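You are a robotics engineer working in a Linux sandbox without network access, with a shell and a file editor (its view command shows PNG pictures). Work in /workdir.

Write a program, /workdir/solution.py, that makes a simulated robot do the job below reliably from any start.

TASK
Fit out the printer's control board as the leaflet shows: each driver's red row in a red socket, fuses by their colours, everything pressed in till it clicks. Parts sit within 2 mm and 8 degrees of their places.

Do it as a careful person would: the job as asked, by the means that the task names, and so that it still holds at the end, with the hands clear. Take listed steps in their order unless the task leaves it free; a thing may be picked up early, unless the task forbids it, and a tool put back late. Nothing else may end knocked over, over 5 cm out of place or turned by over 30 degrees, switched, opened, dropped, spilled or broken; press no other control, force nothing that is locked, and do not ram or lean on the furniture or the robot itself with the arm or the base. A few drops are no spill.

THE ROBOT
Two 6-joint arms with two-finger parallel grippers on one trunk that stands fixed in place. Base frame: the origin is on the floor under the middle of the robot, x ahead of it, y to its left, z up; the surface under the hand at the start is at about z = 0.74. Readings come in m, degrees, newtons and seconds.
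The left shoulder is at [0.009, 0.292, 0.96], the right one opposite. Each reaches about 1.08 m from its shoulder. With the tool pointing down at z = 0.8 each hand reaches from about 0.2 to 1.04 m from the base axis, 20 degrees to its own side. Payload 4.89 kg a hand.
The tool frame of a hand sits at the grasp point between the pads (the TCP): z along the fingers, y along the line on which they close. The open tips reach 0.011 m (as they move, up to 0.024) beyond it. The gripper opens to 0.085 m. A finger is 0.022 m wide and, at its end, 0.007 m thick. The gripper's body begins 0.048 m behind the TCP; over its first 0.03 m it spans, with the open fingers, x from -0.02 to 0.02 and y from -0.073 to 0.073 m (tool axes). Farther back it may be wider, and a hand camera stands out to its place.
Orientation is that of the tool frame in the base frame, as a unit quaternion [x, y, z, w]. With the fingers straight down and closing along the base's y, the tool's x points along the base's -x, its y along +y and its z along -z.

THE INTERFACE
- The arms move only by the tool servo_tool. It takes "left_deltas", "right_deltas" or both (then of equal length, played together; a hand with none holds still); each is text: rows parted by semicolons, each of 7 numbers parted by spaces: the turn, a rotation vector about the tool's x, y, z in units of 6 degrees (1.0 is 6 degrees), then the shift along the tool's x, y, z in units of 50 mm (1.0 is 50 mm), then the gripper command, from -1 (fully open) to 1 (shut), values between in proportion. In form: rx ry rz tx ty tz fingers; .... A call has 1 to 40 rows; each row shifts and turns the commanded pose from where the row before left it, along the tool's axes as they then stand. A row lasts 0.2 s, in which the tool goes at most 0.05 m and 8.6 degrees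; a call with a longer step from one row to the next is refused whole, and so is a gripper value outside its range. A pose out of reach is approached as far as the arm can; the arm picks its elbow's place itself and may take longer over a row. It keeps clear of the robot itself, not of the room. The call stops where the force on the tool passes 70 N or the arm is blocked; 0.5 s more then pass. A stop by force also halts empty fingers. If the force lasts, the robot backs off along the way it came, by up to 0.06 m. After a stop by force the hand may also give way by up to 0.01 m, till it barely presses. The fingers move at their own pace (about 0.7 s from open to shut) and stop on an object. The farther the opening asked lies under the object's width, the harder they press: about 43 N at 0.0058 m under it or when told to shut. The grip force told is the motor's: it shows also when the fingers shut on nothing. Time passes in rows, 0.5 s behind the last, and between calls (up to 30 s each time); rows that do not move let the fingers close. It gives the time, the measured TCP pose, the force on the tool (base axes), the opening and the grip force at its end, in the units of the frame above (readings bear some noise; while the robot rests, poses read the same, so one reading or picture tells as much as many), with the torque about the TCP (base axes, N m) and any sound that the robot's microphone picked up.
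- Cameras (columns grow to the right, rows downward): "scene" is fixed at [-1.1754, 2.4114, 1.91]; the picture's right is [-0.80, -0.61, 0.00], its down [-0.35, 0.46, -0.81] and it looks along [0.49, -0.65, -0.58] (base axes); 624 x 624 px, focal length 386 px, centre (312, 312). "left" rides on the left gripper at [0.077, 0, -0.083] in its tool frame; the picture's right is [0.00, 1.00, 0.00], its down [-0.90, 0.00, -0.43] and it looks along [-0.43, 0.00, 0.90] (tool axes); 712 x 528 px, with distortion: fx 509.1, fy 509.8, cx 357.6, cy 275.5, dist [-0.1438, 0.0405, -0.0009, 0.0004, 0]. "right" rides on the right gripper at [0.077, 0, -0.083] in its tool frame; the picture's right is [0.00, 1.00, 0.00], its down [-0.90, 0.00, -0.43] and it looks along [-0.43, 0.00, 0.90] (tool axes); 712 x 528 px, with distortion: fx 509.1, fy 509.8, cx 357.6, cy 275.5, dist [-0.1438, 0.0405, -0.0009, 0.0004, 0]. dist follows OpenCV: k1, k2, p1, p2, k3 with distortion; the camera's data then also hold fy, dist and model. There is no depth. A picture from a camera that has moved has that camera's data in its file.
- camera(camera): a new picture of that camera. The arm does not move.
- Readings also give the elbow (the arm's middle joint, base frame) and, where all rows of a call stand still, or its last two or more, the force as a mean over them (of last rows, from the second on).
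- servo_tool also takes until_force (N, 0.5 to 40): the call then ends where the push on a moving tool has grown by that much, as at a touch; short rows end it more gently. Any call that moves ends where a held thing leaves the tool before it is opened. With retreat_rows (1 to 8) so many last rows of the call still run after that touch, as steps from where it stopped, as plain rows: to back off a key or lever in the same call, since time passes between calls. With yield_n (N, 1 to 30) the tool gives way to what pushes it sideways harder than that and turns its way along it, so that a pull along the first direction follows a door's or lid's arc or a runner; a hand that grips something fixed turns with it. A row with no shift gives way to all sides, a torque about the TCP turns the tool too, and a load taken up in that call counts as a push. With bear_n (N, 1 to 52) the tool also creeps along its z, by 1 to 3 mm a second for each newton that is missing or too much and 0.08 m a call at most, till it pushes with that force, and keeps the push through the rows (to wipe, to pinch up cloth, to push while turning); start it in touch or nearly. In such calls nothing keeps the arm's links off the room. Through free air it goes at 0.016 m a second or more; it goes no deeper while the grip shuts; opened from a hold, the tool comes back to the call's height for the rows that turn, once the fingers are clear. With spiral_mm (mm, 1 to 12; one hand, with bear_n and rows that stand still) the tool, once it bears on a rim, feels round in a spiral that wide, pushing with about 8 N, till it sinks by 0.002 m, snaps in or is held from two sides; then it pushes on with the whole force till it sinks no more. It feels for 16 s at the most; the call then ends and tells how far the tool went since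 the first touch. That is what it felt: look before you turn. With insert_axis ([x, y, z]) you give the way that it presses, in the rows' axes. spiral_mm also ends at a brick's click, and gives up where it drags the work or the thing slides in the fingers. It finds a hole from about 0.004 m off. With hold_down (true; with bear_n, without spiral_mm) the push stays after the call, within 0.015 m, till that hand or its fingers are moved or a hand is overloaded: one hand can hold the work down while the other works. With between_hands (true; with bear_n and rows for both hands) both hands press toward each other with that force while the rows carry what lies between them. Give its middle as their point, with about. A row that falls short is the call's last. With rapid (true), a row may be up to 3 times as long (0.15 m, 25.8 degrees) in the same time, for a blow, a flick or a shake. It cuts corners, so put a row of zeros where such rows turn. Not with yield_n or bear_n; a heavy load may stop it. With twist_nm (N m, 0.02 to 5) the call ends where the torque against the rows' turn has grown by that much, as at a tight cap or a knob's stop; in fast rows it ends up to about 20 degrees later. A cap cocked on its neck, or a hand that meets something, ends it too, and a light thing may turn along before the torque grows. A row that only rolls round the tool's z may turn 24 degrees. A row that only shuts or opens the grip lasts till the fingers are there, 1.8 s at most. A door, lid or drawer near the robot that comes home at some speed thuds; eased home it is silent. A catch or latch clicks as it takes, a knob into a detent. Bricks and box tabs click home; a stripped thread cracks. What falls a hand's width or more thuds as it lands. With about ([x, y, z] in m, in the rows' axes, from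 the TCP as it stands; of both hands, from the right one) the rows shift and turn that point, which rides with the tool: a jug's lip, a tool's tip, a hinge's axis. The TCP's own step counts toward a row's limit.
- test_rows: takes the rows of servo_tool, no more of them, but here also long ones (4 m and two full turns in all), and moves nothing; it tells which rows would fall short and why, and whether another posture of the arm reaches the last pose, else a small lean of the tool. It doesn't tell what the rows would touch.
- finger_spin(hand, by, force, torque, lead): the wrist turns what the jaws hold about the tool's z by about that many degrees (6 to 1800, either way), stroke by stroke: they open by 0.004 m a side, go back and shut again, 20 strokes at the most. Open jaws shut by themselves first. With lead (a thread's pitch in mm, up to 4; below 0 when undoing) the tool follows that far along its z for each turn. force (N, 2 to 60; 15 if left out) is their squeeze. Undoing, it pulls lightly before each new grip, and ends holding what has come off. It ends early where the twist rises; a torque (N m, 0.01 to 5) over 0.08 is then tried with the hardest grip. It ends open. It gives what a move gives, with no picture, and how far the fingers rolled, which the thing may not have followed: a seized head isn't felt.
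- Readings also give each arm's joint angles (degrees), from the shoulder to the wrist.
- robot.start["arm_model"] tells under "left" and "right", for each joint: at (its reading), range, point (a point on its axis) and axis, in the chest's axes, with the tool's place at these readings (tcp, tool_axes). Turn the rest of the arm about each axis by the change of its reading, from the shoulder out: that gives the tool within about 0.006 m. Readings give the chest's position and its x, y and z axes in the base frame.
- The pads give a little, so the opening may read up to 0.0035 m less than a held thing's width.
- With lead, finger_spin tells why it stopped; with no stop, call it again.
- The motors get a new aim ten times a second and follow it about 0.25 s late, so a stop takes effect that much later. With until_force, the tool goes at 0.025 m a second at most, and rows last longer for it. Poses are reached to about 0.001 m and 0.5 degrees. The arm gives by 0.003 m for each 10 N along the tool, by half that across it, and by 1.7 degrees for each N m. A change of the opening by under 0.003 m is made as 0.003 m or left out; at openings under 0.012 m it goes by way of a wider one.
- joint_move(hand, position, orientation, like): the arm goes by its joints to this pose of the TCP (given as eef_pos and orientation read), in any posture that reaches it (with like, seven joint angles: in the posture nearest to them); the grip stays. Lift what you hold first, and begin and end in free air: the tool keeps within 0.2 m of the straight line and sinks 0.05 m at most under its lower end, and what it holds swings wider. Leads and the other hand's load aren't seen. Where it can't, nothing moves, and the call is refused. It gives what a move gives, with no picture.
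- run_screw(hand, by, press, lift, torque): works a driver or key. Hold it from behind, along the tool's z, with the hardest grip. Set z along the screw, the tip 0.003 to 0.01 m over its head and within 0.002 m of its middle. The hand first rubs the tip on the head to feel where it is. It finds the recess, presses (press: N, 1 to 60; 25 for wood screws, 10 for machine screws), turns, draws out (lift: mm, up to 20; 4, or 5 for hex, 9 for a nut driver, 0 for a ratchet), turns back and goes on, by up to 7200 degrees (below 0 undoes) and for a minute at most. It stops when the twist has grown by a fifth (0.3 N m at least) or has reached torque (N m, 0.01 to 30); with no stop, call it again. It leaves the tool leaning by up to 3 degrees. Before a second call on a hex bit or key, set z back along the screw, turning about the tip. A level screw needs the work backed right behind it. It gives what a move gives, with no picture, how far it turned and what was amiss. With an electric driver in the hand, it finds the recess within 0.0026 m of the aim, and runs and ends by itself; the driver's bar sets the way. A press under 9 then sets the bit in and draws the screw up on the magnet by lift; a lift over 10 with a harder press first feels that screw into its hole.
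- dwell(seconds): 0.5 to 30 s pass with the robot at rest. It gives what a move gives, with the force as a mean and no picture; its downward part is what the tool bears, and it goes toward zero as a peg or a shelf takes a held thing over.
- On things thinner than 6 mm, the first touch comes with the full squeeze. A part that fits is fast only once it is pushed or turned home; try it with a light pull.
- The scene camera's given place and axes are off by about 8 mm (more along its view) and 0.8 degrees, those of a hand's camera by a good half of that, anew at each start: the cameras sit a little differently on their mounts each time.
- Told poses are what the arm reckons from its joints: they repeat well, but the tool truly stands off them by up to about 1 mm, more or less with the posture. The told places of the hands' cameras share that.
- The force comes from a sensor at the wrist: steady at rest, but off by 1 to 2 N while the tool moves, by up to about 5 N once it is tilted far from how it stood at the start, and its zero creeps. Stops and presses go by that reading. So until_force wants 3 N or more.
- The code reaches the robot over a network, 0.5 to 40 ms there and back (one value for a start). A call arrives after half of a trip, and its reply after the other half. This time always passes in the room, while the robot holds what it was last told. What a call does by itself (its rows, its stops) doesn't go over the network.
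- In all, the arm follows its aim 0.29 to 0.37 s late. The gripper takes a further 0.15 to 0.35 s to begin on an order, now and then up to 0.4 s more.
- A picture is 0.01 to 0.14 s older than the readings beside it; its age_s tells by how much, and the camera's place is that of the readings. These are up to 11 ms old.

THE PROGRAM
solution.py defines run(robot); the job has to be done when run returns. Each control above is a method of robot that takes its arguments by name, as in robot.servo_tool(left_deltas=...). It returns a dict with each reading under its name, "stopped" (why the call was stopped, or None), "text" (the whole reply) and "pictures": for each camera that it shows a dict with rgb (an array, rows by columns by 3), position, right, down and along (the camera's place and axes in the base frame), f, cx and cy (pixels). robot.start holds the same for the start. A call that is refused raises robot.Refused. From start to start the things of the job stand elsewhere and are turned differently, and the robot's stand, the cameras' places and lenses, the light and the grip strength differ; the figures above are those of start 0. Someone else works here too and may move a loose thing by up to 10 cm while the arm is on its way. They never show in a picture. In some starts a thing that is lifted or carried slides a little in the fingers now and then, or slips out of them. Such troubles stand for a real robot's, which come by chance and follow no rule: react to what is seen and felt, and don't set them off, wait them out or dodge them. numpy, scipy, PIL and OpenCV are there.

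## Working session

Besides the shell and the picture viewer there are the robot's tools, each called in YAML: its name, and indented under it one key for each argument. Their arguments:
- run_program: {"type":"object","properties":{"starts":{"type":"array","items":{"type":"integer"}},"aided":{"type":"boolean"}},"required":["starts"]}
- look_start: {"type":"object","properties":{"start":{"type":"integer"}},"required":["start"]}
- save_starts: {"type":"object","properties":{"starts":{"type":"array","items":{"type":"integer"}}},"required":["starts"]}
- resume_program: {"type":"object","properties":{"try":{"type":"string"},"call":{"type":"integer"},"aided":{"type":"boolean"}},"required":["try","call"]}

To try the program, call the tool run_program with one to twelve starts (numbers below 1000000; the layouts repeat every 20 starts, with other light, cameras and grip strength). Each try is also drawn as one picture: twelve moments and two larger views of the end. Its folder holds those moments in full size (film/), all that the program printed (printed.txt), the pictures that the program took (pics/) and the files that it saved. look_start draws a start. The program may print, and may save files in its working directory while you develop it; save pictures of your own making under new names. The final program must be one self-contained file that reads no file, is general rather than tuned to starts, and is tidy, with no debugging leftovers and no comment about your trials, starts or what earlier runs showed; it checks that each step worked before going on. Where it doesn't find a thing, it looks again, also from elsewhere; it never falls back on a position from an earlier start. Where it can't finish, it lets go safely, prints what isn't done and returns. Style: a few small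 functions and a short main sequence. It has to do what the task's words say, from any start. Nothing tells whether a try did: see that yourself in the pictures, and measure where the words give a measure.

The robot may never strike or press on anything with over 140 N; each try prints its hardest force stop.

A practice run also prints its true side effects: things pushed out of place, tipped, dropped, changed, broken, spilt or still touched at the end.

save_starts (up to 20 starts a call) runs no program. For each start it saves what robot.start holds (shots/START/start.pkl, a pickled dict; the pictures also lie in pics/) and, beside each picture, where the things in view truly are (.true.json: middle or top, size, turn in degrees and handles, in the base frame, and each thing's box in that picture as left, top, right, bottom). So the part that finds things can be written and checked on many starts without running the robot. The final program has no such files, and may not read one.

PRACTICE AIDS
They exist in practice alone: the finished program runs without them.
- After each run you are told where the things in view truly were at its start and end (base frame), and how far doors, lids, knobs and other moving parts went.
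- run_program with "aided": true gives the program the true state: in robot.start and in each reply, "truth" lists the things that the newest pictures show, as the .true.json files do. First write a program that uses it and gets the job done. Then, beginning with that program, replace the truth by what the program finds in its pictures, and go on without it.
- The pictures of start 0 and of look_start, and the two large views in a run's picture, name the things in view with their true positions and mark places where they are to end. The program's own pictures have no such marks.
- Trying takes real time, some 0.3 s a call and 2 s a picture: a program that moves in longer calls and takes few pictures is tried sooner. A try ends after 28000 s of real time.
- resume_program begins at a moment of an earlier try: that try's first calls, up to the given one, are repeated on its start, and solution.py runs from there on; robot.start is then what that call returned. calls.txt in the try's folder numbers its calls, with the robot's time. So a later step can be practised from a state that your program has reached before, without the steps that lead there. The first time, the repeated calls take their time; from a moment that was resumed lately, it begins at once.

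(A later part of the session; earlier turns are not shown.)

```bash
cd /workdir; ls; wc -l src/* dev/*
```

```text
dev
pics
runs
shots
solution.py
src
start0
v
   25 src/00_head.py
  139 src/10_geom.py
  132 src/20_models.py
  255 src/30_vision.py
   97 src/40_arm.py
   93 src/50_bench.py
   30 dev/ba.py
   43 dev/ba2.py
   38 dev/base.py
   11 dev/c1.py
   53 dev/c2.py
   17 dev/c3.py
   18 dev/c4.py
    6 dev/c5.py
   13 dev/c6.py
    7 dev/c7.py
    0 dev/cal18.pkl
   37 dev/e1.py
   16 dev/e2.py
   10 dev/e3.py
   33 dev/lib.py
   28 dev/m1.py
    3 dev/mk.sh
   32 dev/trace.py
    7 dev/truth.py
   14 dev/view.py
 1157 total
```

```bash
cd /workdir; cat src/00_head.py src/10_geom.py src/20_models.py
```

```text
"""Fit out the printer's control board: drivers, fuses, relay, terminal plugs, fan mount.

One arm does the work. Its camera is calibrated on the board, and every thing is found by fitting a
box model to pictures. Lying parts go by way of a free spot near the table's edge, where the hand
has room to tilt and take them by their top end. Poses are 4x4 matrices, in metres, in the base frame.
"""
from dataclasses import dataclass
from functools import cache, cached_property, lru_cache
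from itertools import product

import cv2
import numpy as np
from scipy.optimize import least_squares
from scipy.spatial.transform import Rotation

MM = 0.001
X, Y, Z = np.eye(3)
TABLE_Z = 0.74
SAFE_Z = TABLE_Z + 0.108


class Trouble(Exception):
    """A step that did not work out."""


# ---------------------------------------------------------------- geometry

def unit(v):
    return np.asarray(v, float) / np.linalg.norm(v, axis=-1, keepdims=True)


def turn(axis, degrees):
    return Rotation.from_rotvec(unit(axis) * np.radians(degrees)).as_matrix()


def heading(degrees):
    return np.array([np.cos(np.radians(degrees)), np.sin(np.radians(degrees)), 0.0])


def bearing(v):
    return np.degrees(np.arctan2(v[1], v[0]))


def angle(a, b):
    return np.degrees(np.arccos(np.clip(unit(a) @ unit(b), -1, 1)))


def axes(z, x):
    """The rotation with this z axis whose x axis is nearest to x."""
    z = unit(z)
    x = unit(x - z * (x @ z))
    return np.c_[x, np.cross(z, x), z]


def pose(position=(0, 0, 0), rotation=np.eye(3)):
    T = np.eye(4)
    T[:3, :3], T[:3, 3] = rotation, position
    return T


def inverse(T):
    return pose(-T[:3, :3].T @ T[:3, 3], T[:3, :3].T)


def apply(T, points):
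    return points @ T[:3, :3].T + T[:3, 3]


def shifted(T, shift):
    return pose(T[:3, 3] + shift, T[:3, :3])


def nudged(T, step, pivot):
    """T turned by the rotation vector step[:3] about the pivot and shifted by step[3:]."""
    R = Rotation.from_rotvec(step[:3]).as_matrix()
    return pose(pivot + step[3:] - R @ pivot, R) @ T


def distance(A, B):
    return np.linalg.norm(A[:3, 3] - B[:3, 3])


def swivel(A, B):
    """The angle between the orientations of two poses."""
    return np.degrees(np.arccos(np.clip((np.sum(A[:3, :3] * B[:3, :3]) - 1) / 2, -1, 1)))


def span(middle, size):
    return middle - size / 2, middle + size / 2


class Shape:
    """Boxes (material, x range, y range, z range in mm) in a thing's own frame."""

    def __init__(self, boxes):
        self.boxes = list(boxes)
        self.material = np.array([list(MATERIALS).index(box[0]) for box in self.boxes])
        ranges = np.sort([box[1:] for box in self.boxes], axis=2) * MM
        self.low, self.high = ranges[..., 0], ranges[..., 1]
        self.corners = np.array([corner for box in ranges for corner in product(*box)])
        self.middle = (self.low.min(0) + self.high.max(0)) / 2
        self.size = self.high.max(0) - self.low.min(0)
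        self.radius = np.linalg.norm(self.corners - self.middle, axis=1).max()

    @cached_property
    def outline(self):
        """Points along all box edges, and their directions."""
        points, directions = [], []
        for (low, high), axis in product(zip(self.low, self.high), range(3)):
            count = int((high[axis] - low[axis]) / max(self.radius / 50, 0.7 * MM))
            steps = list(zip(low, high))
            steps[axis] = np.linspace(low[axis], high[axis], count + 2)[1:-1]
            points += product(*steps)
            directions += [np.eye(3)[axis]] * 4 * count
        return np.array(points), np.array(directions)


@dataclass(eq=False)
class Thing:
    """A shape at a pose."""
    shape: Shape
    pose: np.ndarray

    def at(self, T):
        return Thing(self.shape, T)

    @property
    def middle(self):
        return apply(self.pose, self.shape.middle)

    @property
    def corners(self):
        return apply(self.pose, self.shape.corners)

    def cast(self, origin, rays):
        """Distance, material (0 for a miss) and face axis of each ray's first hit."""
        shape, towards = self.shape, self.middle - origin
        hits = np.zeros((3, len(rays)))
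        hits[0] = np.inf
        close = towards @ towards - (rays @ towards) ** 2 < shape.radius ** 2
        start = apply(inverse(self.pose), origin)
        slope = (1 / (rays[close] @ self.pose[:3, :3] + 1e-12)).T.astype(np.float32)[:, None]
        a, b = ((side - start).T.astype(np.float32)[..., None] * slope for side in (shape.low, shape.high))
        entries = np.minimum(a, b)
        near, far = entries.max(0), np.maximum(a, b).min(0)
        near[(near > far) | (far < 0)] = np.inf
        box, ray = near.argmin(0), np.arange(near.shape[1])
        hits[:, close] = near[box, ray], shape.material[box] * np.isfinite(near[box, ray]), entries[:, box, ray].argmax(0)
        return hits

    def within(self, points, margin):
        """Whether any of the points comes nearer than the margin."""
        shape, local = self.shape, apply(inverse(self.pose), points)
        local = local[(np.abs(local - shape.middle) < shape.size / 2 + margin).all(1), None]
        beyond = np.maximum(np.maximum(shape.low - local, local - shape.high), 0)
        return (np.linalg.norm(beyond, axis=2) < margin).any()

    def touches(self, other, margin):
        if np.linalg.norm(self.middle - other.middle) > self.shape.radius + other.shape.radius + margin:
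            return False
        return any(a.within(np.r_[b.corners, apply(b.pose, b.shape.outline[0])], margin)
                   for a, b in ((self, other), (other, self)))


# ---------------------------------------------------------------- the things

# Each material's colour relative to the table top, and how readily its pixels show each tint.
TINTS = ("pale", "dark", "red", "orange", "yellow", "green", "blue")
MATERIALS = {
    "table": ((1.0, 1.0, 1.0), {"pale": 1}),
    "steel": ((1.0, 1.0, 1.0), {"pale": 1}),
    "white": ((1.2, 1.2, 1.2), {"pale": 1}),
    "grey": ((0.6, 0.6, 0.6), {"pale": 1, "dark": 0.3}),
    "black": ((0.25, 0.25, 0.25), {"dark": 1}),
    "red": ((1.0, 0.2, 0.2), {"red": 1}),
    "orange": ((1.2, 0.65, 0.15), {"orange": 1}),
    "yellow": ((1.2, 1.05, 0.2), {"yellow": 1}),
    "gold": ((1.0, 0.8, 0.35), {"yellow": 0.5, "orange": 0.5, "pale": 0.5, "dark": 0.1}),
    "pins": ((1.0, 0.9, 0.65), {"yellow": 0.5, "orange": 0.5, "pale": 0.8, "dark": 0.1, "red": 0.1}),
    "green": ((0.3, 0.8, 0.35), {"green": 1}),
    "pcb": ((0.2, 0.35, 0.25), {"green": 0.6, "dark": 0.2, "pale": 0.7}),
    "blue": ((0.2, 0.4, 0.9), {"blue": 1, "dark": 0.1}),
}
COLOURS = np.array([colour for colour, _ in MATERIALS.values()])
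LOG_ODDS = np.log([[shown.get(tint, 0.04) for tint in TINTS] for _, shown in MATERIALS.values()])


class Part(Shape):
    """A part, upright as it sits on the board.

    rests are the turns (axis, degrees) in which it can lie. handles are the ways to hold it: the axis
    along which the jaws close, the height and the width there, and how low the fingertips may go if
    it is to be put in that way, all in mm. A keyed part fits only one way round.
    """

    def __init__(self, name, tint, keyed, boxes, rests, handles):
        super().__init__(boxes)
        self.name, self.tint, self.keyed, self.handles = name, tint, keyed, handles
        turns = [turn(*rest) for rest in rests]
        self.rests = [pose([*-(R @ self.middle)[:2], -(self.corners @ R[2]).min()], R) for R in turns]


DRIVER = Part(
    "driver", "blue", True,
    [("white", span(0, 15.2), span(0, 20.3), (2.45, 4.05)), ("blue", span(0, 10), span(0, 14), (4.05, 17))]
    + [box for colour, x in (("red", -6.35), ("black", 6.35))
       for box in ((colour, span(x, 2.5), span(0, 20.3), (0, 2.45)), (colour, span(x, 2.5), span(0, 20.3), (4.05, 4.7)),
                   ("pins", span(x, 0.7), span(0, 18.5), (-6, 0)))],
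    [(Y, 102), (Y, -102), (Y, 0), (X, 104), (X, -104), (X, 180)],
    [(Y, 10, 14, 5.7), (X, 10, 10, 5.7), (Y, 2.4, 20.3, None), (X, 2.4, 15.2, None), (Z, 5.5, 23, None)])
FUSES = [Part(
    f"{colour} fuse", colour, False,
    [(colour, span(0, 5), span(0, 18), (0, 10.4)), (colour, span(0, 5.4), span(0, 19), (10.4, 12.4))]
    + [("steel", span(0, 0.7), span(y, 5.2), (-6.7, 0)) for y in (-4.6, 4.6)],
    [(Y, 88), (X, 90), (X, 180)],
    [(Y, 6.5, 19, 0.5), (X, 6.5, 5.4, 1), (Y, 6.5, 19, None), (Z, 2.8, 19.1, None)])
    for colour in ("red", "blue", "yellow")]
RELAY = Part(
    "relay", "dark", False,
    [("black", span(0, 21.8), span(0, 15.5), (0, 23.7))]
    + [("gold", span(x, 0.8), span(0, 10.4), (-7.7, 0)) for x in (-4.5, 4.5)],
    [(X, 90), (Y, 90), (X, 180)],
    [(X, 14, 22, 1), (Y, 14, 15.6, 1), (X, 12, 22, None), (Y, 12, 15.6, None), (Z, 8, 31.5, None)])
PLUG = Part(
    "plug", "green", True,
    [("green", span(0, 20.2), span(0, 10.9), (7.6, 21.3)), ("green", span(0, 19), (-2.5, 4.6), (0, 7.6))]
    + [("grey", span(x, 3.2), span(1, 3.2), (21, 21.4)) for x in (-7.5, -2.5, 2.5, 7.5)],
    [(X, 90), (X, -90), (X, 0), (Y, 90), (Y, -90), (X, 180)],
    [(Y, 18, 11, 14.6), (X, 14, 20.2, None), (Y, 14, 11, None), (Z, 10.7, 21.3, None)])
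FAN_MOUNT = Part(
    "fan mount", "orange", False,
    [("orange", span(0, 147.2), span(0, 43.8), (0, 4.8)), ("black", span(0, 39.5), span(0, 39.5), (4.8, 14.6))]
    + [box for x in (-80, 80) for box in (("orange", span(x, 16.8), span(0, 4), (0, 7.7)),
                                          ("orange", span(x, 4), span(0, 16.8), (0, 7.7)))],
    [(X, 0)],
    [(Y, 9, 40, 5.8), (X, 9, 40, 5.8)])
PARTS = [DRIVER, *FUSES, RELAY, PLUG, FAN_MOUNT]

# The board's frame is in the middle of its top face: x along the row of drivers, y towards that row.
BOARD_HEIGHT = 53.7 * MM
DRIVER_X, FUSE_X, PLUG_X = (-56, -28, 0, 28, 56), (-74, -48, -22), (42, 72)
BOARD = Shape(
    [("steel", span(0, 200), span(0, 110), (-53.7, -5)),
     ("pcb", span(0, 180), span(0, 96), (-1.6, 0)),
     ("white", span(12, 18.2), span(-27, 18.2), (0, 8))]
    + [box for x in DRIVER_X for box in (("red", span(x - 6.35, 4.8), span(20, 23.2), (0, 8.5)),
                                         ("black", (x - 3.95, x + 8.75), span(20, 23.2), (0, 8.5)))]
    + [box for fuse, x in zip(FUSES, FUSE_X) for box in (("black", span(x, 6.4), span(-25, 22), (0, 9)),
                                                         (fuse.tint, span(x, 16), span(-42.25, 7.6), (-1, 0.02)))]
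    + [box for x in PLUG_X for box in (("green", span(x, 23.8), span(-30.5, 11.8), (0, 9)),
                                       ("green", span(x, 23.8), (-26, -24.6), (9, 15)))]
    + [box for x in (-80, 80) for box in (("steel", span(x, 8), span(20, 8), (0, 33)),
                                          ("steel", span(x, 4.5), span(20, 4.5), (33, 39)))])
RACK = Shape([("steel", span(0, 43.6), span(0, 167.6), (0, 2.5))]
             + [("grey", span(0, 9.5), span(y, 26), (2.5, 11)) for y in (-58, 0, 58)])


@dataclass(frozen=True)
class Seat:
    """Where a part belongs on the board, and how deep it goes in (mm)."""
    part: Part
    place: tuple
    depth: float


# In the leaflet's order.
SEATS = ([Seat(DRIVER, (x, 20, 8.5), 6) for x in DRIVER_X]
         + [Seat(fuse, (x, -25, 9), 6.7) for fuse, x in zip(FUSES, FUSE_X)]
         + [Seat(RELAY, (12, -27, 8), 7.7)]
         + [Seat(PLUG, (x, -31.55, 1.4), 7.6) for x in PLUG_X]
         + [Seat(FAN_MOUNT, (0, 20, 33), 6)])


def fingertip(gap):
    """How far the fingertips reach beyond the TCP: they swing on links as the jaws close."""
    return np.sqrt(0.05715 ** 2 - (gap / 2 - 0.0051) ** 2) - 0.0328


@cache
def hand_shape(half):
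    """The gripper and its camera in the tool's frame, with the jaws half mm from the middle."""
    tip = fingertip(2 * half * MM) / MM
    fingers = [("black", span(0, width), (side * half, side * (half + thickness)), (tip - back, tip - front))
               for side in (-1, 1)
               for width, thickness, front, back in ((22, 7.5, 0, 20), (22, 13, 20, 38), (27, 27, 36, 50), (39, 36, 50, 75))]
    return Shape(fingers + [("black", span(0, 44), span(0, 2 * max(54, half + 36)), (-90, -48)),
                            ("black", span(0, 82), span(0, 84), (-200, -88)),
                            ("black", (-58, -27), span(0, 50), (-115, -71)),
                            ("black", (61, 101), span(0, 50), (-114, -73)),
                            ("black", (37, 101), span(0, 50), (-130, -110))])


def hand_at(tool, gap):
    return Thing(hand_shape(round(gap / MM * 2) / 4), tool)
```

```bash
cd /workdir; cat src/30_vision.py
```

```text
# ---------------------------------------------------------------- pictures

class View:
    """A hand camera's picture. The correction of the camera's mount is shared with its arm."""

    def __init__(self, picture, mount, lens, gap):
        self.mount, self.told = mount, told_pose(picture)
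        self.tool = self.told @ inverse(lens)
        hand = hand_at(self.tool, gap)
        self.fingers = Thing(Shape(hand.shape.boxes[:8]), self.tool)
        self.matrix = np.array([[picture["f"], 0, picture["cx"]], [0, picture["fy"], picture["cy"]], [0, 0, 1]])
        self.dist = np.array(picture["dist"], float)
        rgb = cv2.GaussianBlur(picture["rgb"].astype(np.float32), (0, 0), 0.7)
        self.rgb = rgb / table_colour(rgb)
        self.tint = tints(self.rgb)

    @property
    def camera(self):
        return self.told @ mount_correction(*self.mount)

    def project(self, points):
        local = apply(inverse(self.camera), points)
        a, b = np.moveaxis(np.clip(local[..., :2] / np.maximum(local[..., 2:], 1e-3), -1.5, 1.5), -1, 0)
        k1, k2, p1, p2, k3 = self.dist
        r = a * a + b * b
        scale = 1 + r * (k1 + r * (k2 + r * k3))
        bent = np.stack([a * scale + 2 * p1 * a * b + p2 * (r + 2 * a * a),
                         b * scale + 2 * p2 * a * b + p1 * (r + 2 * b * b)], -1)
        return bent * self.matrix.diagonal()[:2] + self.matrix[:2, 2]

    def rays(self, pixels):
        flat = cv2.undistortPoints(np.reshape(pixels, (-1, 1, 2)).astype(float), self.matrix, self.dist)[:, 0]
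        return unit(np.c_[flat, np.ones(len(flat))] @ self.camera[:3, :3].T)

    def on_level(self, pixel, z):
        origin, ray = self.camera[:3, 3], self.rays(pixel)[0]
        return origin + ray * (z - origin[2]) / min(ray[2], -0.05)

    def range(self, points):
        return np.linalg.norm(points - self.camera[:3, 3], axis=-1)

    def across(self, point, size):
        """How many pixels a length covers at that point."""
        return size * self.matrix[0, 0] / self.range(point)

    def inside(self, pixels, margin=0):
        return ((pixels >= margin) & (pixels <= np.array(self.tint.shape[::-1]) - 1 - margin)).all(-1)

    def cast(self, scene, rays):
        """Distance, material and face axis where the rays first meet the fingers or a thing of the scene."""
        hits = np.array([thing.cast(self.camera[:3, 3], rays) for thing in (self.fingers, *scene)])
        depth, material, face = hits[hits[:, 0].argmin(0), :, np.arange(len(rays))].T
        return depth, material.astype(int), face

    def sees(self, points, scene, margin=0):
        depth = self.cast(scene, unit(points - self.camera[:3, 3]))[0]
        return self.inside(self.project(points), margin) & (depth > self.range(points) - 0.2 * MM)


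def told_pose(picture):
    return pose(picture["position"], axes(picture["along"], np.array(picture["right"])))


@lru_cache(16)
def mount_correction(*step):
    return nudged(np.eye(4), np.array(step), np.zeros(3))


def table_colour(rgb):
    """The commonest colour among the picture's brighter, greyish pixels."""
    pixels = rgb[::4, ::4].reshape(-1, 3) + 1
    pixels = pixels[pixels.min(1) > 0.7 * pixels.max(1)]
    pixels = pixels[pixels.mean(1) > 0.55 * np.percentile(pixels.mean(1), 85)]
    return np.median(pixels, 0)


def tints(rgb):
    """Each pixel's index into TINTS."""
    hue, saturation, value = cv2.split(cv2.cvtColor(rgb, cv2.COLOR_RGB2HSV))
    coloured = (saturation > 0.3) & (saturation * value > 0.09)
    by_hue = np.array([2, 3, 4, 5, 6, 2])[np.digitize(hue, [15, 38, 75, 180, 290])]
    return np.where(coloured, by_hue, value < 0.42).astype(np.uint8)


def sample(image, pixels, method=cv2.INTER_LINEAR):
    pixels = pixels.astype(np.float32)
    return cv2.remap(image, pixels[..., 0], pixels[..., 1], method, borderMode=cv2.BORDER_REPLICATE)


def find_edges(view, thing, reach, scene):
    """For the thing's visible edge points: the points, picture normals, best pixels nearby, contrasts."""
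    own, directions = thing.shape.outline
    keep = view.sees(apply(thing.pose, own), [thing, *scene], reach + 2)
    if not keep.any():
        return np.zeros((0, 3)), np.zeros((0, 2)), np.zeros((0, 2)), np.zeros(0)
    own, points = own[keep], apply(thing.pose, own[keep])
    pixels = view.project(points)
    along = view.project(points + 0.1 * MM * directions[keep] @ thing.pose[:3, :3].T) - pixels
    normals = unit(along[:, ::-1] * (1, -1) + 1e-9)
    (_, behind, face), (_, ahead, other_face) = (view.cast([thing, *scene], view.rays(pixels + side * normals))
                                                 for side in (-1, 1))
    keep = (behind != ahead) | ((face != other_face) & (behind > 0))
    for side in (-4, 4):
        keep &= view.cast(scene, view.rays(pixels + side * normals))[0] > view.range(points) + 2 * MM
    change = COLOURS[ahead] - COLOURS[behind]
    plain = np.linalg.norm(change, axis=1) < 0.2
    change = unit(np.where(plain[:, None], 1.0, change - 0.5 * change.mean(1, keepdims=True)))

    offsets = np.arange(-reach - 1, reach + 1.1, 0.5)
    profiles = sample(view.rgb, pixels[:, None] + offsets[:, None] * normals[:, None])
    slopes = np.einsum("nsc,nc->ns", profiles[:, 4:] - profiles[:, :-4], change)
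    offset, contrast = peaks(np.where(plain[:, None], 0.6 * np.abs(slopes), slopes), offsets[2:-2])
    return own[keep], normals[keep], (pixels + offset[:, None] * normals)[keep], contrast[keep]


def peaks(curves, offsets):
    """Place and height of each curve's best peak, preferring those near offset 0."""
    rows, last = np.arange(len(curves)), len(offsets) - 2
    best = np.clip((curves * np.exp(-0.5 * (offsets / offsets[-1]) ** 2)).argmax(1), 1, last)
    best = np.clip(best + curves[rows[:, None], best[:, None] + (-1, 0, 1)].argmax(1) - 1, 1, last)
    before, peak, after = (curves[rows, best + k] for k in (-1, 0, 1))
    between = np.clip(0.5 * (after - before) / np.maximum(2 * peak - before - after, 1e-6), -1, 1)
    return offsets[best] + between * (offsets[1] - offsets[0]), np.maximum(peak, 0) * (peak >= np.maximum(before, after))


def solve(views, edges, thing, start, freedom, tolerance, calibrate=False):
    """The thing, moved to lay its edge points on their pixels to within about tolerance pixels.

    freedom is how far it is likely to be turned about x, y, z (degrees) and shifted along them (mm)
    from the start. With calibrate, the camera's mount is corrected too.
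    """
    mount = views[0].mount
    scales = np.r_[np.radians(freedom[:3]), np.multiply(freedom[3:], MM), np.repeat([np.radians(1), 5 * MM], 3)]
    weights = np.clip(np.concatenate([found[3] for found in edges]) / 0.25, 0, 0.5)

    def place(values):
        step = values * scales[:len(values)]
        if calibrate:
            mount[:] = step[6:]
        return nudged(start.pose, step[:6], start.middle)

    def misses(values):
        T = place(values)
        errors = np.concatenate([((view.project(apply(T, points)) - pixels) * normals).sum(1)
                                 for view, (points, normals, pixels, _) in zip(views, edges)]) / tolerance
        return np.r_[weights * np.sign(errors) * np.sqrt(np.log1p(errors ** 2)), values]

    turned = Rotation.from_matrix(thing.pose[:3, :3] @ start.pose[:3, :3].T).as_rotvec()
    so_far = (np.r_[turned, thing.middle - start.middle, mount] / scales)[:12 if calibrate else 6]
    found = least_squares(lambda change: misses(so_far + change), 0 * so_far, method="lm", ftol=1e-4, max_nfev=200)
    return thing.at(place(so_far + found.x))


def fit(views, start, freedom, scene=(), reaches=(8, 5, 3, 2)):
    """The thing, moved till its edges lie on the pictures' edges, searching ever fewer pixels away."""
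    thing = start
    for reach in reaches:
        thing = solve(views, [find_edges(view, thing, reach, scene) for view in views], thing, start, freedom, reach / 4)
    return thing


def edge_support(views, thing, scene=()):
    """From 0 to 1: how clearly the pictures show the thing's edges where they ought to be."""
    support = [np.zeros(10)]
    for view in views:
        points, _, pixels, contrast = find_edges(view, thing, 2, scene)
        misses = np.linalg.norm(view.project(apply(thing.pose, points)) - pixels, axis=1)
        support.append(np.clip(contrast / 0.1, 0, 1) * np.exp(-0.5 * misses ** 2))
    return np.concatenate(support).mean()


def pixel_grid(view, point, radius, cell, scene):
    """Rays through a square grid around the point, and there each material's log odds against the scene."""
    steps = np.arange(-radius, radius + 1) * cell
    pixels = np.stack(np.meshgrid(steps, steps), -1) + view.project(point)
    rays = view.rays(pixels)
    depth, background, _ = (values.reshape(pixels.shape[:2]) for values in view.cast(scene, rays))
    shown = np.array([sample(view.tint, pixels + cell * np.array(spot), cv2.INTER_NEAREST)
                      for spot in product((-0.25, 0.25), repeat=2)])
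    evidence = (LOG_ODDS[:, shown] - LOG_ODDS[background, shown]).mean(1)
    return rays.reshape(*depth.shape, 3), np.float32(evidence * (view.inside(pixels) & (depth > view.range(point))))


def colour_support(views, thing, scene=()):
    """How well the thing explains the colours: log odds summed over its area in square mm, mean of the views."""
    total = 0.0
    for view in views:
        cell = thing.shape.radius / 24
        rays, evidence = pixel_grid(view, thing.middle, 24, view.across(thing.middle, cell), scene)
        material = thing.cast(view.camera[:3, 3], rays.reshape(-1, 3))[1].astype(int)
        hit = np.flatnonzero(material)
        total += evidence.reshape(len(evidence), -1)[material[hit], hit].sum() * (cell / MM) ** 2
    return total / len(views)


def search(view, shape, rests, spot, step, scene=()):
    """The shape in each rest and turn about the vertical where it best fits the colours near the spot, best first.

    The rests are poses on the floor; the spot is a point near the shape's middle.
    """
    size, guesses, pixel = max(16, int(shape.radius / (4 * MM))), [], view.project(spot)
    slack, cell = size * 2 // 3, view.across(spot, shape.radius) / size
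    rays, evidence = pixel_grid(view, spot, size + slack, cell, scene)
    rays = rays[slack:-slack, slack:-slack]
    for rest, yaw in product(rests, range(0, 360, step)):
        thing = Thing(shape, pose(rotation=turn(Z, yaw)) @ rest)
        thing = thing.at(shifted(thing.pose, view.on_level(pixel, thing.middle[2]) - thing.middle))
        material = thing.cast(view.camera[:3, 3], rays.reshape(-1, 3))[1].reshape(rays.shape[:2])
        scores = sum(cv2.matchTemplate(evidence[m], np.float32(material == m), cv2.TM_CCORR) for m in set(shape.material))
        _, score, _, offset = cv2.minMaxLoc(scores)
        best = view.on_level(pixel + (np.array(offset) - slack) * cell, thing.middle[2])
        guesses.append((score, thing.at(shifted(thing.pose, best - thing.middle))))
    return [thing for _, thing in sorted(guesses, key=lambda guess: -guess[0])]


def blobs(view, tint, level, least, most):
    """The middles, on that level, of the picture's patches of a tint with an area (square mm) in the range."""
    mask = cv2.morphologyEx(np.uint8(view.tint == TINTS.index(tint)), cv2.MORPH_CLOSE, np.ones((3, 3)))
    _, _, stats, centres = cv2.connectedComponentsWithStats(cv2.morphologyEx(mask, cv2.MORPH_OPEN, np.ones((3, 3))))
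    spots = [(area, view.on_level(centre, level)) for area, centre in zip(stats[1:, 4], centres[1:]) if area > 25]
    return [spot for area, spot in sorted(spots, key=lambda pair: -pair[0])
            if least < area / view.across(spot, MM) ** 2 < most]


def distinct(guesses, count):
    """The first few guesses that are turned differently."""
    kept = []
    for guess in guesses:
        if len(kept) < count and all(swivel(guess.pose, other.pose) > 30 for other in kept):
            kept.append(guess)
    return kept


def find_board(view, shape):
    """The board as one picture shows it, or None."""
    green = cv2.blur(np.float32(view.tint == TINTS.index("green")), (121, 121))
    spot = view.on_level(cv2.minMaxLoc(green)[3], TABLE_Z + BOARD_HEIGHT / 2)
    guesses = search(view, shape, [pose((TABLE_Z + BOARD_HEIGHT) * Z)], spot, 4)
    boards = [fit([view], guess, (0.3, 0.3, 5, 8, 8, 8), reaches=(16, 12, 8, 5, 3, 2)) for guess in distinct(guesses, 2)]
    board = max(boards, key=lambda board: edge_support([view], board))
    print("board", board.middle * 1e3, bearing(board.pose[:3, 0]), np.array([(edge_support([view], b), colour_support([view], b)) for b in boards]).ravel())  # DBG
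    return board if edge_support([view], board) > 0.45 and colour_support([view], board) > 3000 else None


def agree(sightings):
    """The one board that all (view, board) sightings show, once the camera's mount is corrected."""
    views, seen = [view for view, _ in sightings], sightings[-1][1]
    start = board = seen.at(pose([*seen.pose[:2, 3], TABLE_Z + BOARD_HEIGHT], axes(Z, seen.pose[:3, 0])))
    edges = [find_edges(view, seen, 2, ()) for view, seen in sightings]
    for tolerance in (20, 4, 1, 0.5):
        board = solve(views, edges, board, start, (0.05, 0.05, 3, 5, 5, 0.01), tolerance, calibrate=True)
    print("calibrated", board.middle * 1e3, bearing(board.pose[:3, 0]), np.degrees(views[0].mount[:3]), views[0].mount[3:] * 1e3, np.array([edge_support([v], board) for v in views]))  # DBG
    return board
```

```bash
cd /workdir; cat src/40_arm.py src/50_bench.py dev/mk.sh dev/trace.py dev/lib.py dev/e3.py
```

```text
# ---------------------------------------------------------------- the arm

class Arm:
    """One arm with its gripper and camera."""

    def __init__(self, robot, side):
        self.robot, self.side = robot, side
        self.mount = np.zeros(6)
        self.read(robot.start)
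        self.aim, self.opening = self.tool, self.gap
        self.lens = inverse(self.tool) @ told_pose(robot.start["pictures"][side])
        model = robot.start["arm_model"][side]
        points, sideways = np.array(model["point"]), np.array(model["axis"][1])
        self.base = points[0] + robot.start["chest position"]
        self.upper, self.fore = (np.linalg.norm(np.cross(points[k] - points[j], sideways)) for j, k in ((1, 3), (3, 4)))
        self.offset = (points[5] - points[0]) @ sideways
        self.hand = (model["tcp"] - points[5]) @ model["tool_axes"][2]
        self.wrist = (points[6] - points[5]) @ model["axis"][5] * -np.sign(self.offset)
        self.limits = np.array(model["range"])[[0, 1, 3, 4, 5, 6]]

    def read(self, reply):
        self.reply = reply
        self.tool = pose(reply[f"{self.side}_eef_pos"], Rotation.from_quat(reply[f"{self.side}_orientation"]).as_matrix())
        self.gap, self.force = reply[f"{self.side}_finger_gap"], np.array(reply[f"{self.side}_force"])

    def posture(self, T):
        """Joint angles for a tool pose (elbow up), the elbow and wrist points, and the reach to spare."""
        along = T[:3, 2]
        centre = T[:3, 3] - self.hand * along - self.base
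        swing = bearing(centre) - np.degrees(np.arcsin(np.clip(self.offset / np.hypot(*centre[:2]), -1, 1)))
        ahead, sideways = heading(swing), heading(swing + 90)
        link = unit(np.cross(along, sideways))
        wrist = centre - self.wrist * link - self.offset * sideways
        length = np.linalg.norm(wrist)
        cosine = (length ** 2 - self.upper ** 2 - self.fore ** 2) / (2 * self.upper * self.fore)
        elbow = np.arccos(np.clip(cosine, -1, 1))
        shoulder = (np.arctan2(wrist @ ahead, wrist[2])
                    - np.arctan2(self.fore * np.sin(elbow), self.upper + self.fore * np.cos(elbow)))
        joints = np.degrees([np.radians(swing), shoulder, elbow, shoulder + elbow + np.arctan2(link[2], link @ ahead),
                             np.arccos(along @ sideways), np.arctan2(-link @ T[:3, 1], -link @ T[:3, 0])])
        bend = self.upper * (np.sin(shoulder) * ahead + np.cos(shoulder) * Z)
        points = self.base + [bend, wrist, wrist + self.offset * sideways, centre]
        return joints, points, self.upper + self.fore - length

    def reaches(self, T, spare=4 * MM):
        joints, _, left = self.posture(T)
        within = (joints > self.limits[:, 0] + (5, 5, -2, 5, 5, 3)) & (joints < self.limits[:, 1] - (5, 5, 15, 5, 5, 3))
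        return left > spare and within.all() and 22 < joints[4] < 158

    def between(self, A, B, step):
        """Poses after A up to B on a straight line, rolling the way that the last joint can."""
        rolls = [self.posture(T)[0][5] for T in (A, B)]
        count = int(max(distance(A, B) / step, swivel(A, B) / 7.5, abs(rolls[1] - rolls[0]) / 19)) + 1
        while True:
            poses = []
            for t in np.arange(1, count + 1) / count:
                along = unit((1 - t) * A[:3, 2] + t * B[:3, 2])
                T = pose((1 - t) * A[:3, 3] + t * B[:3, 3], axes(along, np.cross(along, [0.3, 0.5, 0.8])))
                roll = self.posture(T)[0][5] - (1 - t) * rolls[0] - t * rolls[1]
                poses.append(T @ pose(rotation=turn(Z, roll)))
            if max(map(swivel, [A] + poses, poses)) < 8.3:
                return poses
            count = int(count * 1.15) + 1

    def play(self, poses, **options):
        """Lead the tool through closely spaced poses. Tells whether it got to the end."""
        for first in range(0, len(poses), 40):
            rows = []
            for T in poses[first:first + 40]:
                T = shifted(T, (T - self.aim)[:3, 3].round(4) - (T - self.aim)[:3, 3])
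                step, self.aim = inverse(self.aim) @ T, T
                rows.append([*Rotation.from_matrix(step[:3, :3]).as_rotvec(degrees=True) / 6, *step[:3, 3] / 0.05,
                             np.clip(1 - self.opening / 0.0425, -1, 1)])
            text = "; ".join(" ".join(f"{value:.5f}" for value in row) for row in rows)
            self.read(self.robot.servo_tool(**{f"{self.side}_deltas": text}, **options))
            if self.reply["stopped"] or distance(self.aim, self.tool) > 2 * MM or swivel(self.aim, self.tool) > 1:
                self.aim = self.tool
            if self.reply["stopped"]:
                return False
        return True

    def move(self, target, step=0.03, **options):
        return self.play(self.between(self.aim, target, step), **options)

    def jaws(self, opening):
        self.opening = opening
        self.play([self.aim])
        self.wait()

    def wait(self, seconds=0.5):
        self.read(self.robot.dwell(seconds=seconds))

    def look(self):
        self.wait()
        return View(self.robot.camera(camera=self.side)["pictures"][self.side], self.mount, self.lens, self.gap)


# ---------------------------------------------------------------- the bench

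DOWN = axes(-Z, -X)


class Bench:
    """The working arm, and what it knows of the table and the things on it."""

    def __init__(self, arm, board=None):
        self.arm, self.board = arm, board
        self.table = self.held = None
        self.loose, self.clutter = [], []

    def scene(self, without=None):
        return [thing for thing in (self.board, *self.loose, *self.clutter) if thing and thing is not without]

    def raised(self, T):
        """The pose, lifted if need be till the hand and its load pass over everything on the table."""
        points = hand_at(T, 0.03).corners
        if self.held:
            points = np.r_[points, apply(T, self.held.corners)]
        overhang = np.maximum(-apply(inverse(self.table.pose), points)[:, 0] - 0.01, 0) if self.table else 0
        return shifted(T, max((SAFE_Z - 2.5 * overhang - points[:, 2]).max(), 0) * Z)

    def travel(self, T):
        """Go up, and across to above the pose."""
        arm = self.arm
        start, end = self.raised(arm.aim), self.raised(T)
        centre = (start[:3, 3] + end[:3, 3]) / 2 - arm.base
        home = pose([*(arm.base + 0.7 * heading(bearing(centre)))[:2], SAFE_Z + 0.04], turn(Z, bearing(centre)) @ DOWN)
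        for stops in ([start, end], [start, home, end]):
            path = [self.raised(P) for A, B in zip(stops, stops[1:]) for P in arm.between(A, B, 0.028)]
            if all(arm.reaches(P, 0) for P in path):
                break
        if not arm.play(arm.between(arm.aim, start, 0.015) + path):
            raise Trouble(f"the way was blocked: {arm.reply['stopped']}")

    def look_at(self, target, away, earlier=()):
        """A view of the target from about that far away: from above, or else unlike the earlier views."""
        arm, options = self.arm, []
        for yaw, pitch in product(range(0, 360, 15), range(-20, 51, 10)):
            R = turn(Z, yaw) @ turn(Y, pitch) @ DOWN
            sight = R @ arm.lens[:3, :3] @ unit([0, -0.1, 1])
            T = pose(target - away * sight - R @ arm.lens[:3, 3], R)
            T = shifted(T, sight * distance(T, self.raised(T)) / sight[2])
            news = [2 * min(angle(sight, target - view.camera[:3, 3]), 35) + 0.4 * min(swivel(T, view.tool), 90)
                    for view in earlier]
            options.append((angle(sight, -Z) + 0.15 * swivel(T, arm.aim) - min(news, default=0), T))
        around = target + 0.012 * np.array([X, -X, Y, -Y])
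        for _, T in sorted(options, key=lambda option: option[0]):
            eye = apply(T, arm.lens[:3, 3])
            hidden = self.board and target[2] < TABLE_Z + 0.03 and self.board.cast(eye, unit(around - eye))[1].any()
            if arm.reaches(T, 0.01) and not hidden and not (self.table and self.table.within(hand_at(T, 0.085).corners, MM)):
                self.travel(T)
                return arm.look()
        raise Trouble("there is no view of the place")

    def look_around(self, target, away, count):
        views = []
        while len(views) < count:
            views.append(self.look_at(target, away, views))
        return views


def choose_arm(robot):
    """Look for the board with both hands. The nearer arm is to work, and the other makes room."""
    arms = [Arm(robot, side) for side in ("left", "right")]
    ahead = (arms[0].tool + arms[1].tool)[:3, 3] / 2 + 0.28 * X
    for aside, arm in product((0, -0.3, 0.3), arms):
        place = arm.aim[:3, 3]
        arm.move(pose(place, turn(Z, bearing(ahead + aside * Y - place)) @ turn(Y, -20) @ DOWN))
        if board := find_board(arm.look(), BOARD):
            worker, idle = sorted(arms, key=lambda arm: np.linalg.norm(arm.base - board.middle))
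            outward = 25 * np.sign(idle.base[1])
            idle.move(pose(idle.base + 0.45 * heading(outward) + 0.16 * Z, turn(Z, outward) @ DOWN))
            return Bench(worker, board)
    raise Trouble("the board is not to be seen")


def calibrate(bench):
    """Correct the camera's mount so that four views from different sides agree about the board."""
    tried, sightings = [], []
    while len(sightings) < 4:
        if len(tried) == 12:
            raise Trouble("the board does not show clearly")
        tried.append(bench.look_at(bench.board.pose[:3, 3], 0.25, tried))
        if board := find_board(tried[-1], bench.board.shape):
            sightings = [(view, seen) for view, seen in sightings if distance(seen.pose, board.pose) < 0.025]
            sightings.append((tried[-1], board))
            bench.board = board
    bench.board = agree(sightings)


#!/bin/bash
# usage: mk.sh [experiment.py]  -> solution.py = sources + (experiment or main) + tracing
cd /workdir; cat $(ls src/[0-8]*.py) "${1:-src/90_main.py}" dev/trace.py > solution.py


# ---------------------------------------------------------------- development only
import pickle, time, traceback
np.set_printoptions(precision=2, suppress=True, linewidth=170)
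_LOG = dict(calls=[], views=[], notes=[])
_print = print
def print(*a):
    _print(f"[{len(_LOG['calls'])}]", *[round(float(x), 3) if isinstance(x, (float, np.floating)) else x for x in a], flush=True)
def show(th): return f"{getattr(th.shape,'name','thing')} {th.middle*1e3} tilt {angle(th.pose[:3,2],Z):.1f} xz {th.pose[2,0]:.2f} yz {th.pose[2,1]:.2f} yaw {bearing(th.pose[:3,2 if abs(th.pose[2,2])<.7 else 0]):.1f} low {th.corners[:,2].min()*1e3-740:.1f}"
def keep(tag, *things, **more):
    _LOG['notes'].append((len(_LOG['calls']), tag, [(getattr(t.shape, 'name', None), t.shape.boxes, t.pose) for t in things if t], more))
class _Robot:
    def __init__(self, robot): self._r = robot; self.start = robot.start; self.Refused = robot.Refused
    def __getattr__(self, name):
        def call(**k):
            r = getattr(self._r, name)(**k)
            _LOG['calls'].append((name, k, {a: b for a, b in r.items() if a != 'pictures'}))
            return r
        return call
_view = View.__init__
def _init(self, picture, mount, lens, gap):
    _view(self, picture, mount, lens, gap); self.n = len(_LOG['calls'])
    _LOG['views'].append(dict(n=self.n, mount=mount, lens=lens, gap=gap))
View.__init__ = _init
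_run = run
def run(robot):
    t = time.process_time()
    try: _run(_Robot(robot))
    finally:
        _LOG['start'] = {a: b for a, b in robot.start.items() if a != 'pictures'}
        pickle.dump(_LOG, open('trace.pkl', 'wb')); print('cpu', time.process_time() - t)
import glob,sys,pickle,time,json
sys.path.insert(0,'/workdir/dev')
_src=''.join(open(f).read() for f in sorted(glob.glob('/workdir/src/[0-9]*.py')))
open('/tmp/sol_cat.py','w').write(_src)
exec(compile(_src,'/tmp/sol_cat.py','exec'))
from view import sheet,crop
from truth import truth
np.set_printoptions(precision=3,suppress=True,linewidth=170)
CAM=pose([0.077,0,-0.083],axes(np.array([-0.43,0,0.9028]),Y))
def mkview(p,mount,gap=0.085,lens=CAM):
    v=View(p,mount,lens,gap);v.raw=p['rgb'];return v
def overlay(v,things,z=2,c=None,r=None,gain=None,scene=(),fingers=False):
    im=np.clip(v.rgb*(gain or 170),0,255).astype(np.uint8)
    if c is None: o=np.zeros(2);im=cv2.resize(im,None,fx=z,fy=z,interpolation=cv2.INTER_CUBIC if z>=1 else cv2.INTER_AREA)
    else: o=np.array(c)-r;im=crop(im,c,r,z)
    for th in list(things)+[v.fingers]*fingers:
        P=th.shape.outline[0] if th is v.fingers else find_edges(v,th,2,[s for s in scene if s is not th])[0]
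        for u in (v.project(apply(th.pose,P))-o)*z+(z-1)/2:
            if 0<=u[0]<im.shape[1]-1 and 0<=u[1]<im.shape[0]-1: im[int(round(u[1])),int(round(u[0]))]=(0,255,255) if th is v.fingers else (255,0,255)
    return im
PAL=np.array([(200,200,200),(0,0,0),(255,0,0),(255,140,0),(255,255,0),(0,200,0),(0,80,255)],np.uint8)
def show(th): return f"{getattr(th.shape,'name','thing')} {th.middle*1e3} tilt {angle(th.pose[:3,2],Z):.1f} xz {th.pose[2,0]:.2f} yz {th.pose[2,1]:.2f} yaw {bearing(th.pose[:3,2 if abs(th.pose[2,2])<.7 else 0]):.1f} low {th.corners[:,2].min()*1e3-740:.1f}"
class Run:
    def __init__(s,name):
        s.dir=glob.glob(f'/workdir/runs/{name}*')[0];s.log=pickle.load(open(s.dir+'/trace.pkl','rb'));s.calls=s.log['calls'];s.ns=[v['n'] for v in s.log['views']]
        s.start=int(s.dir.split('start')[1].split('_')[0])
    def view(s,n,mount=None):
        v=[v for v in s.log['views'] if v['n']==n][0];f=sorted([f for f in glob.glob(s.dir+'/pics/*.png') if '/000_' not in f],key=lambda f:int(f.split('/')[-1].split('_')[0]))[s.ns.index(n)]
        p=json.load(open(f[:-3]+'json'));p['rgb']=cv2.imread(f)[...,::-1].copy()
        w=mkview(p,v['mount'] if mount is None else mount,v['gap'],v['lens']);w.n=n;return w
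    def things(s,tag,before=10**9):
        n=[n for n in s.log['notes'] if n[1]==tag and n[0]<=before][-1];by={p.name:p for p in PARTS}
        return [Thing(by.get(nm) or Shape(b),T) for nm,b,T in n[2]]
def run(robot):
    bench = choose_arm(robot)
    calibrate(bench)
    keep('board', bench.board)
    c = bench.board.middle * (1, 1, 0) + TABLE_Z * Z
    b = 45 if bench.arm.side == 'left' else 0
    f, l = heading(b), heading(b + 90)
    c = c + f * (0.62 - c @ f)
    for side, depth in [(0.27, 0.08), (0, 0.08), (-0.27, 0.08), (-0.27, 0.3), (0, 0.3), (0.27, 0.3)]:
        bench.look_at(c + side * l + depth * f, 0.33)
```

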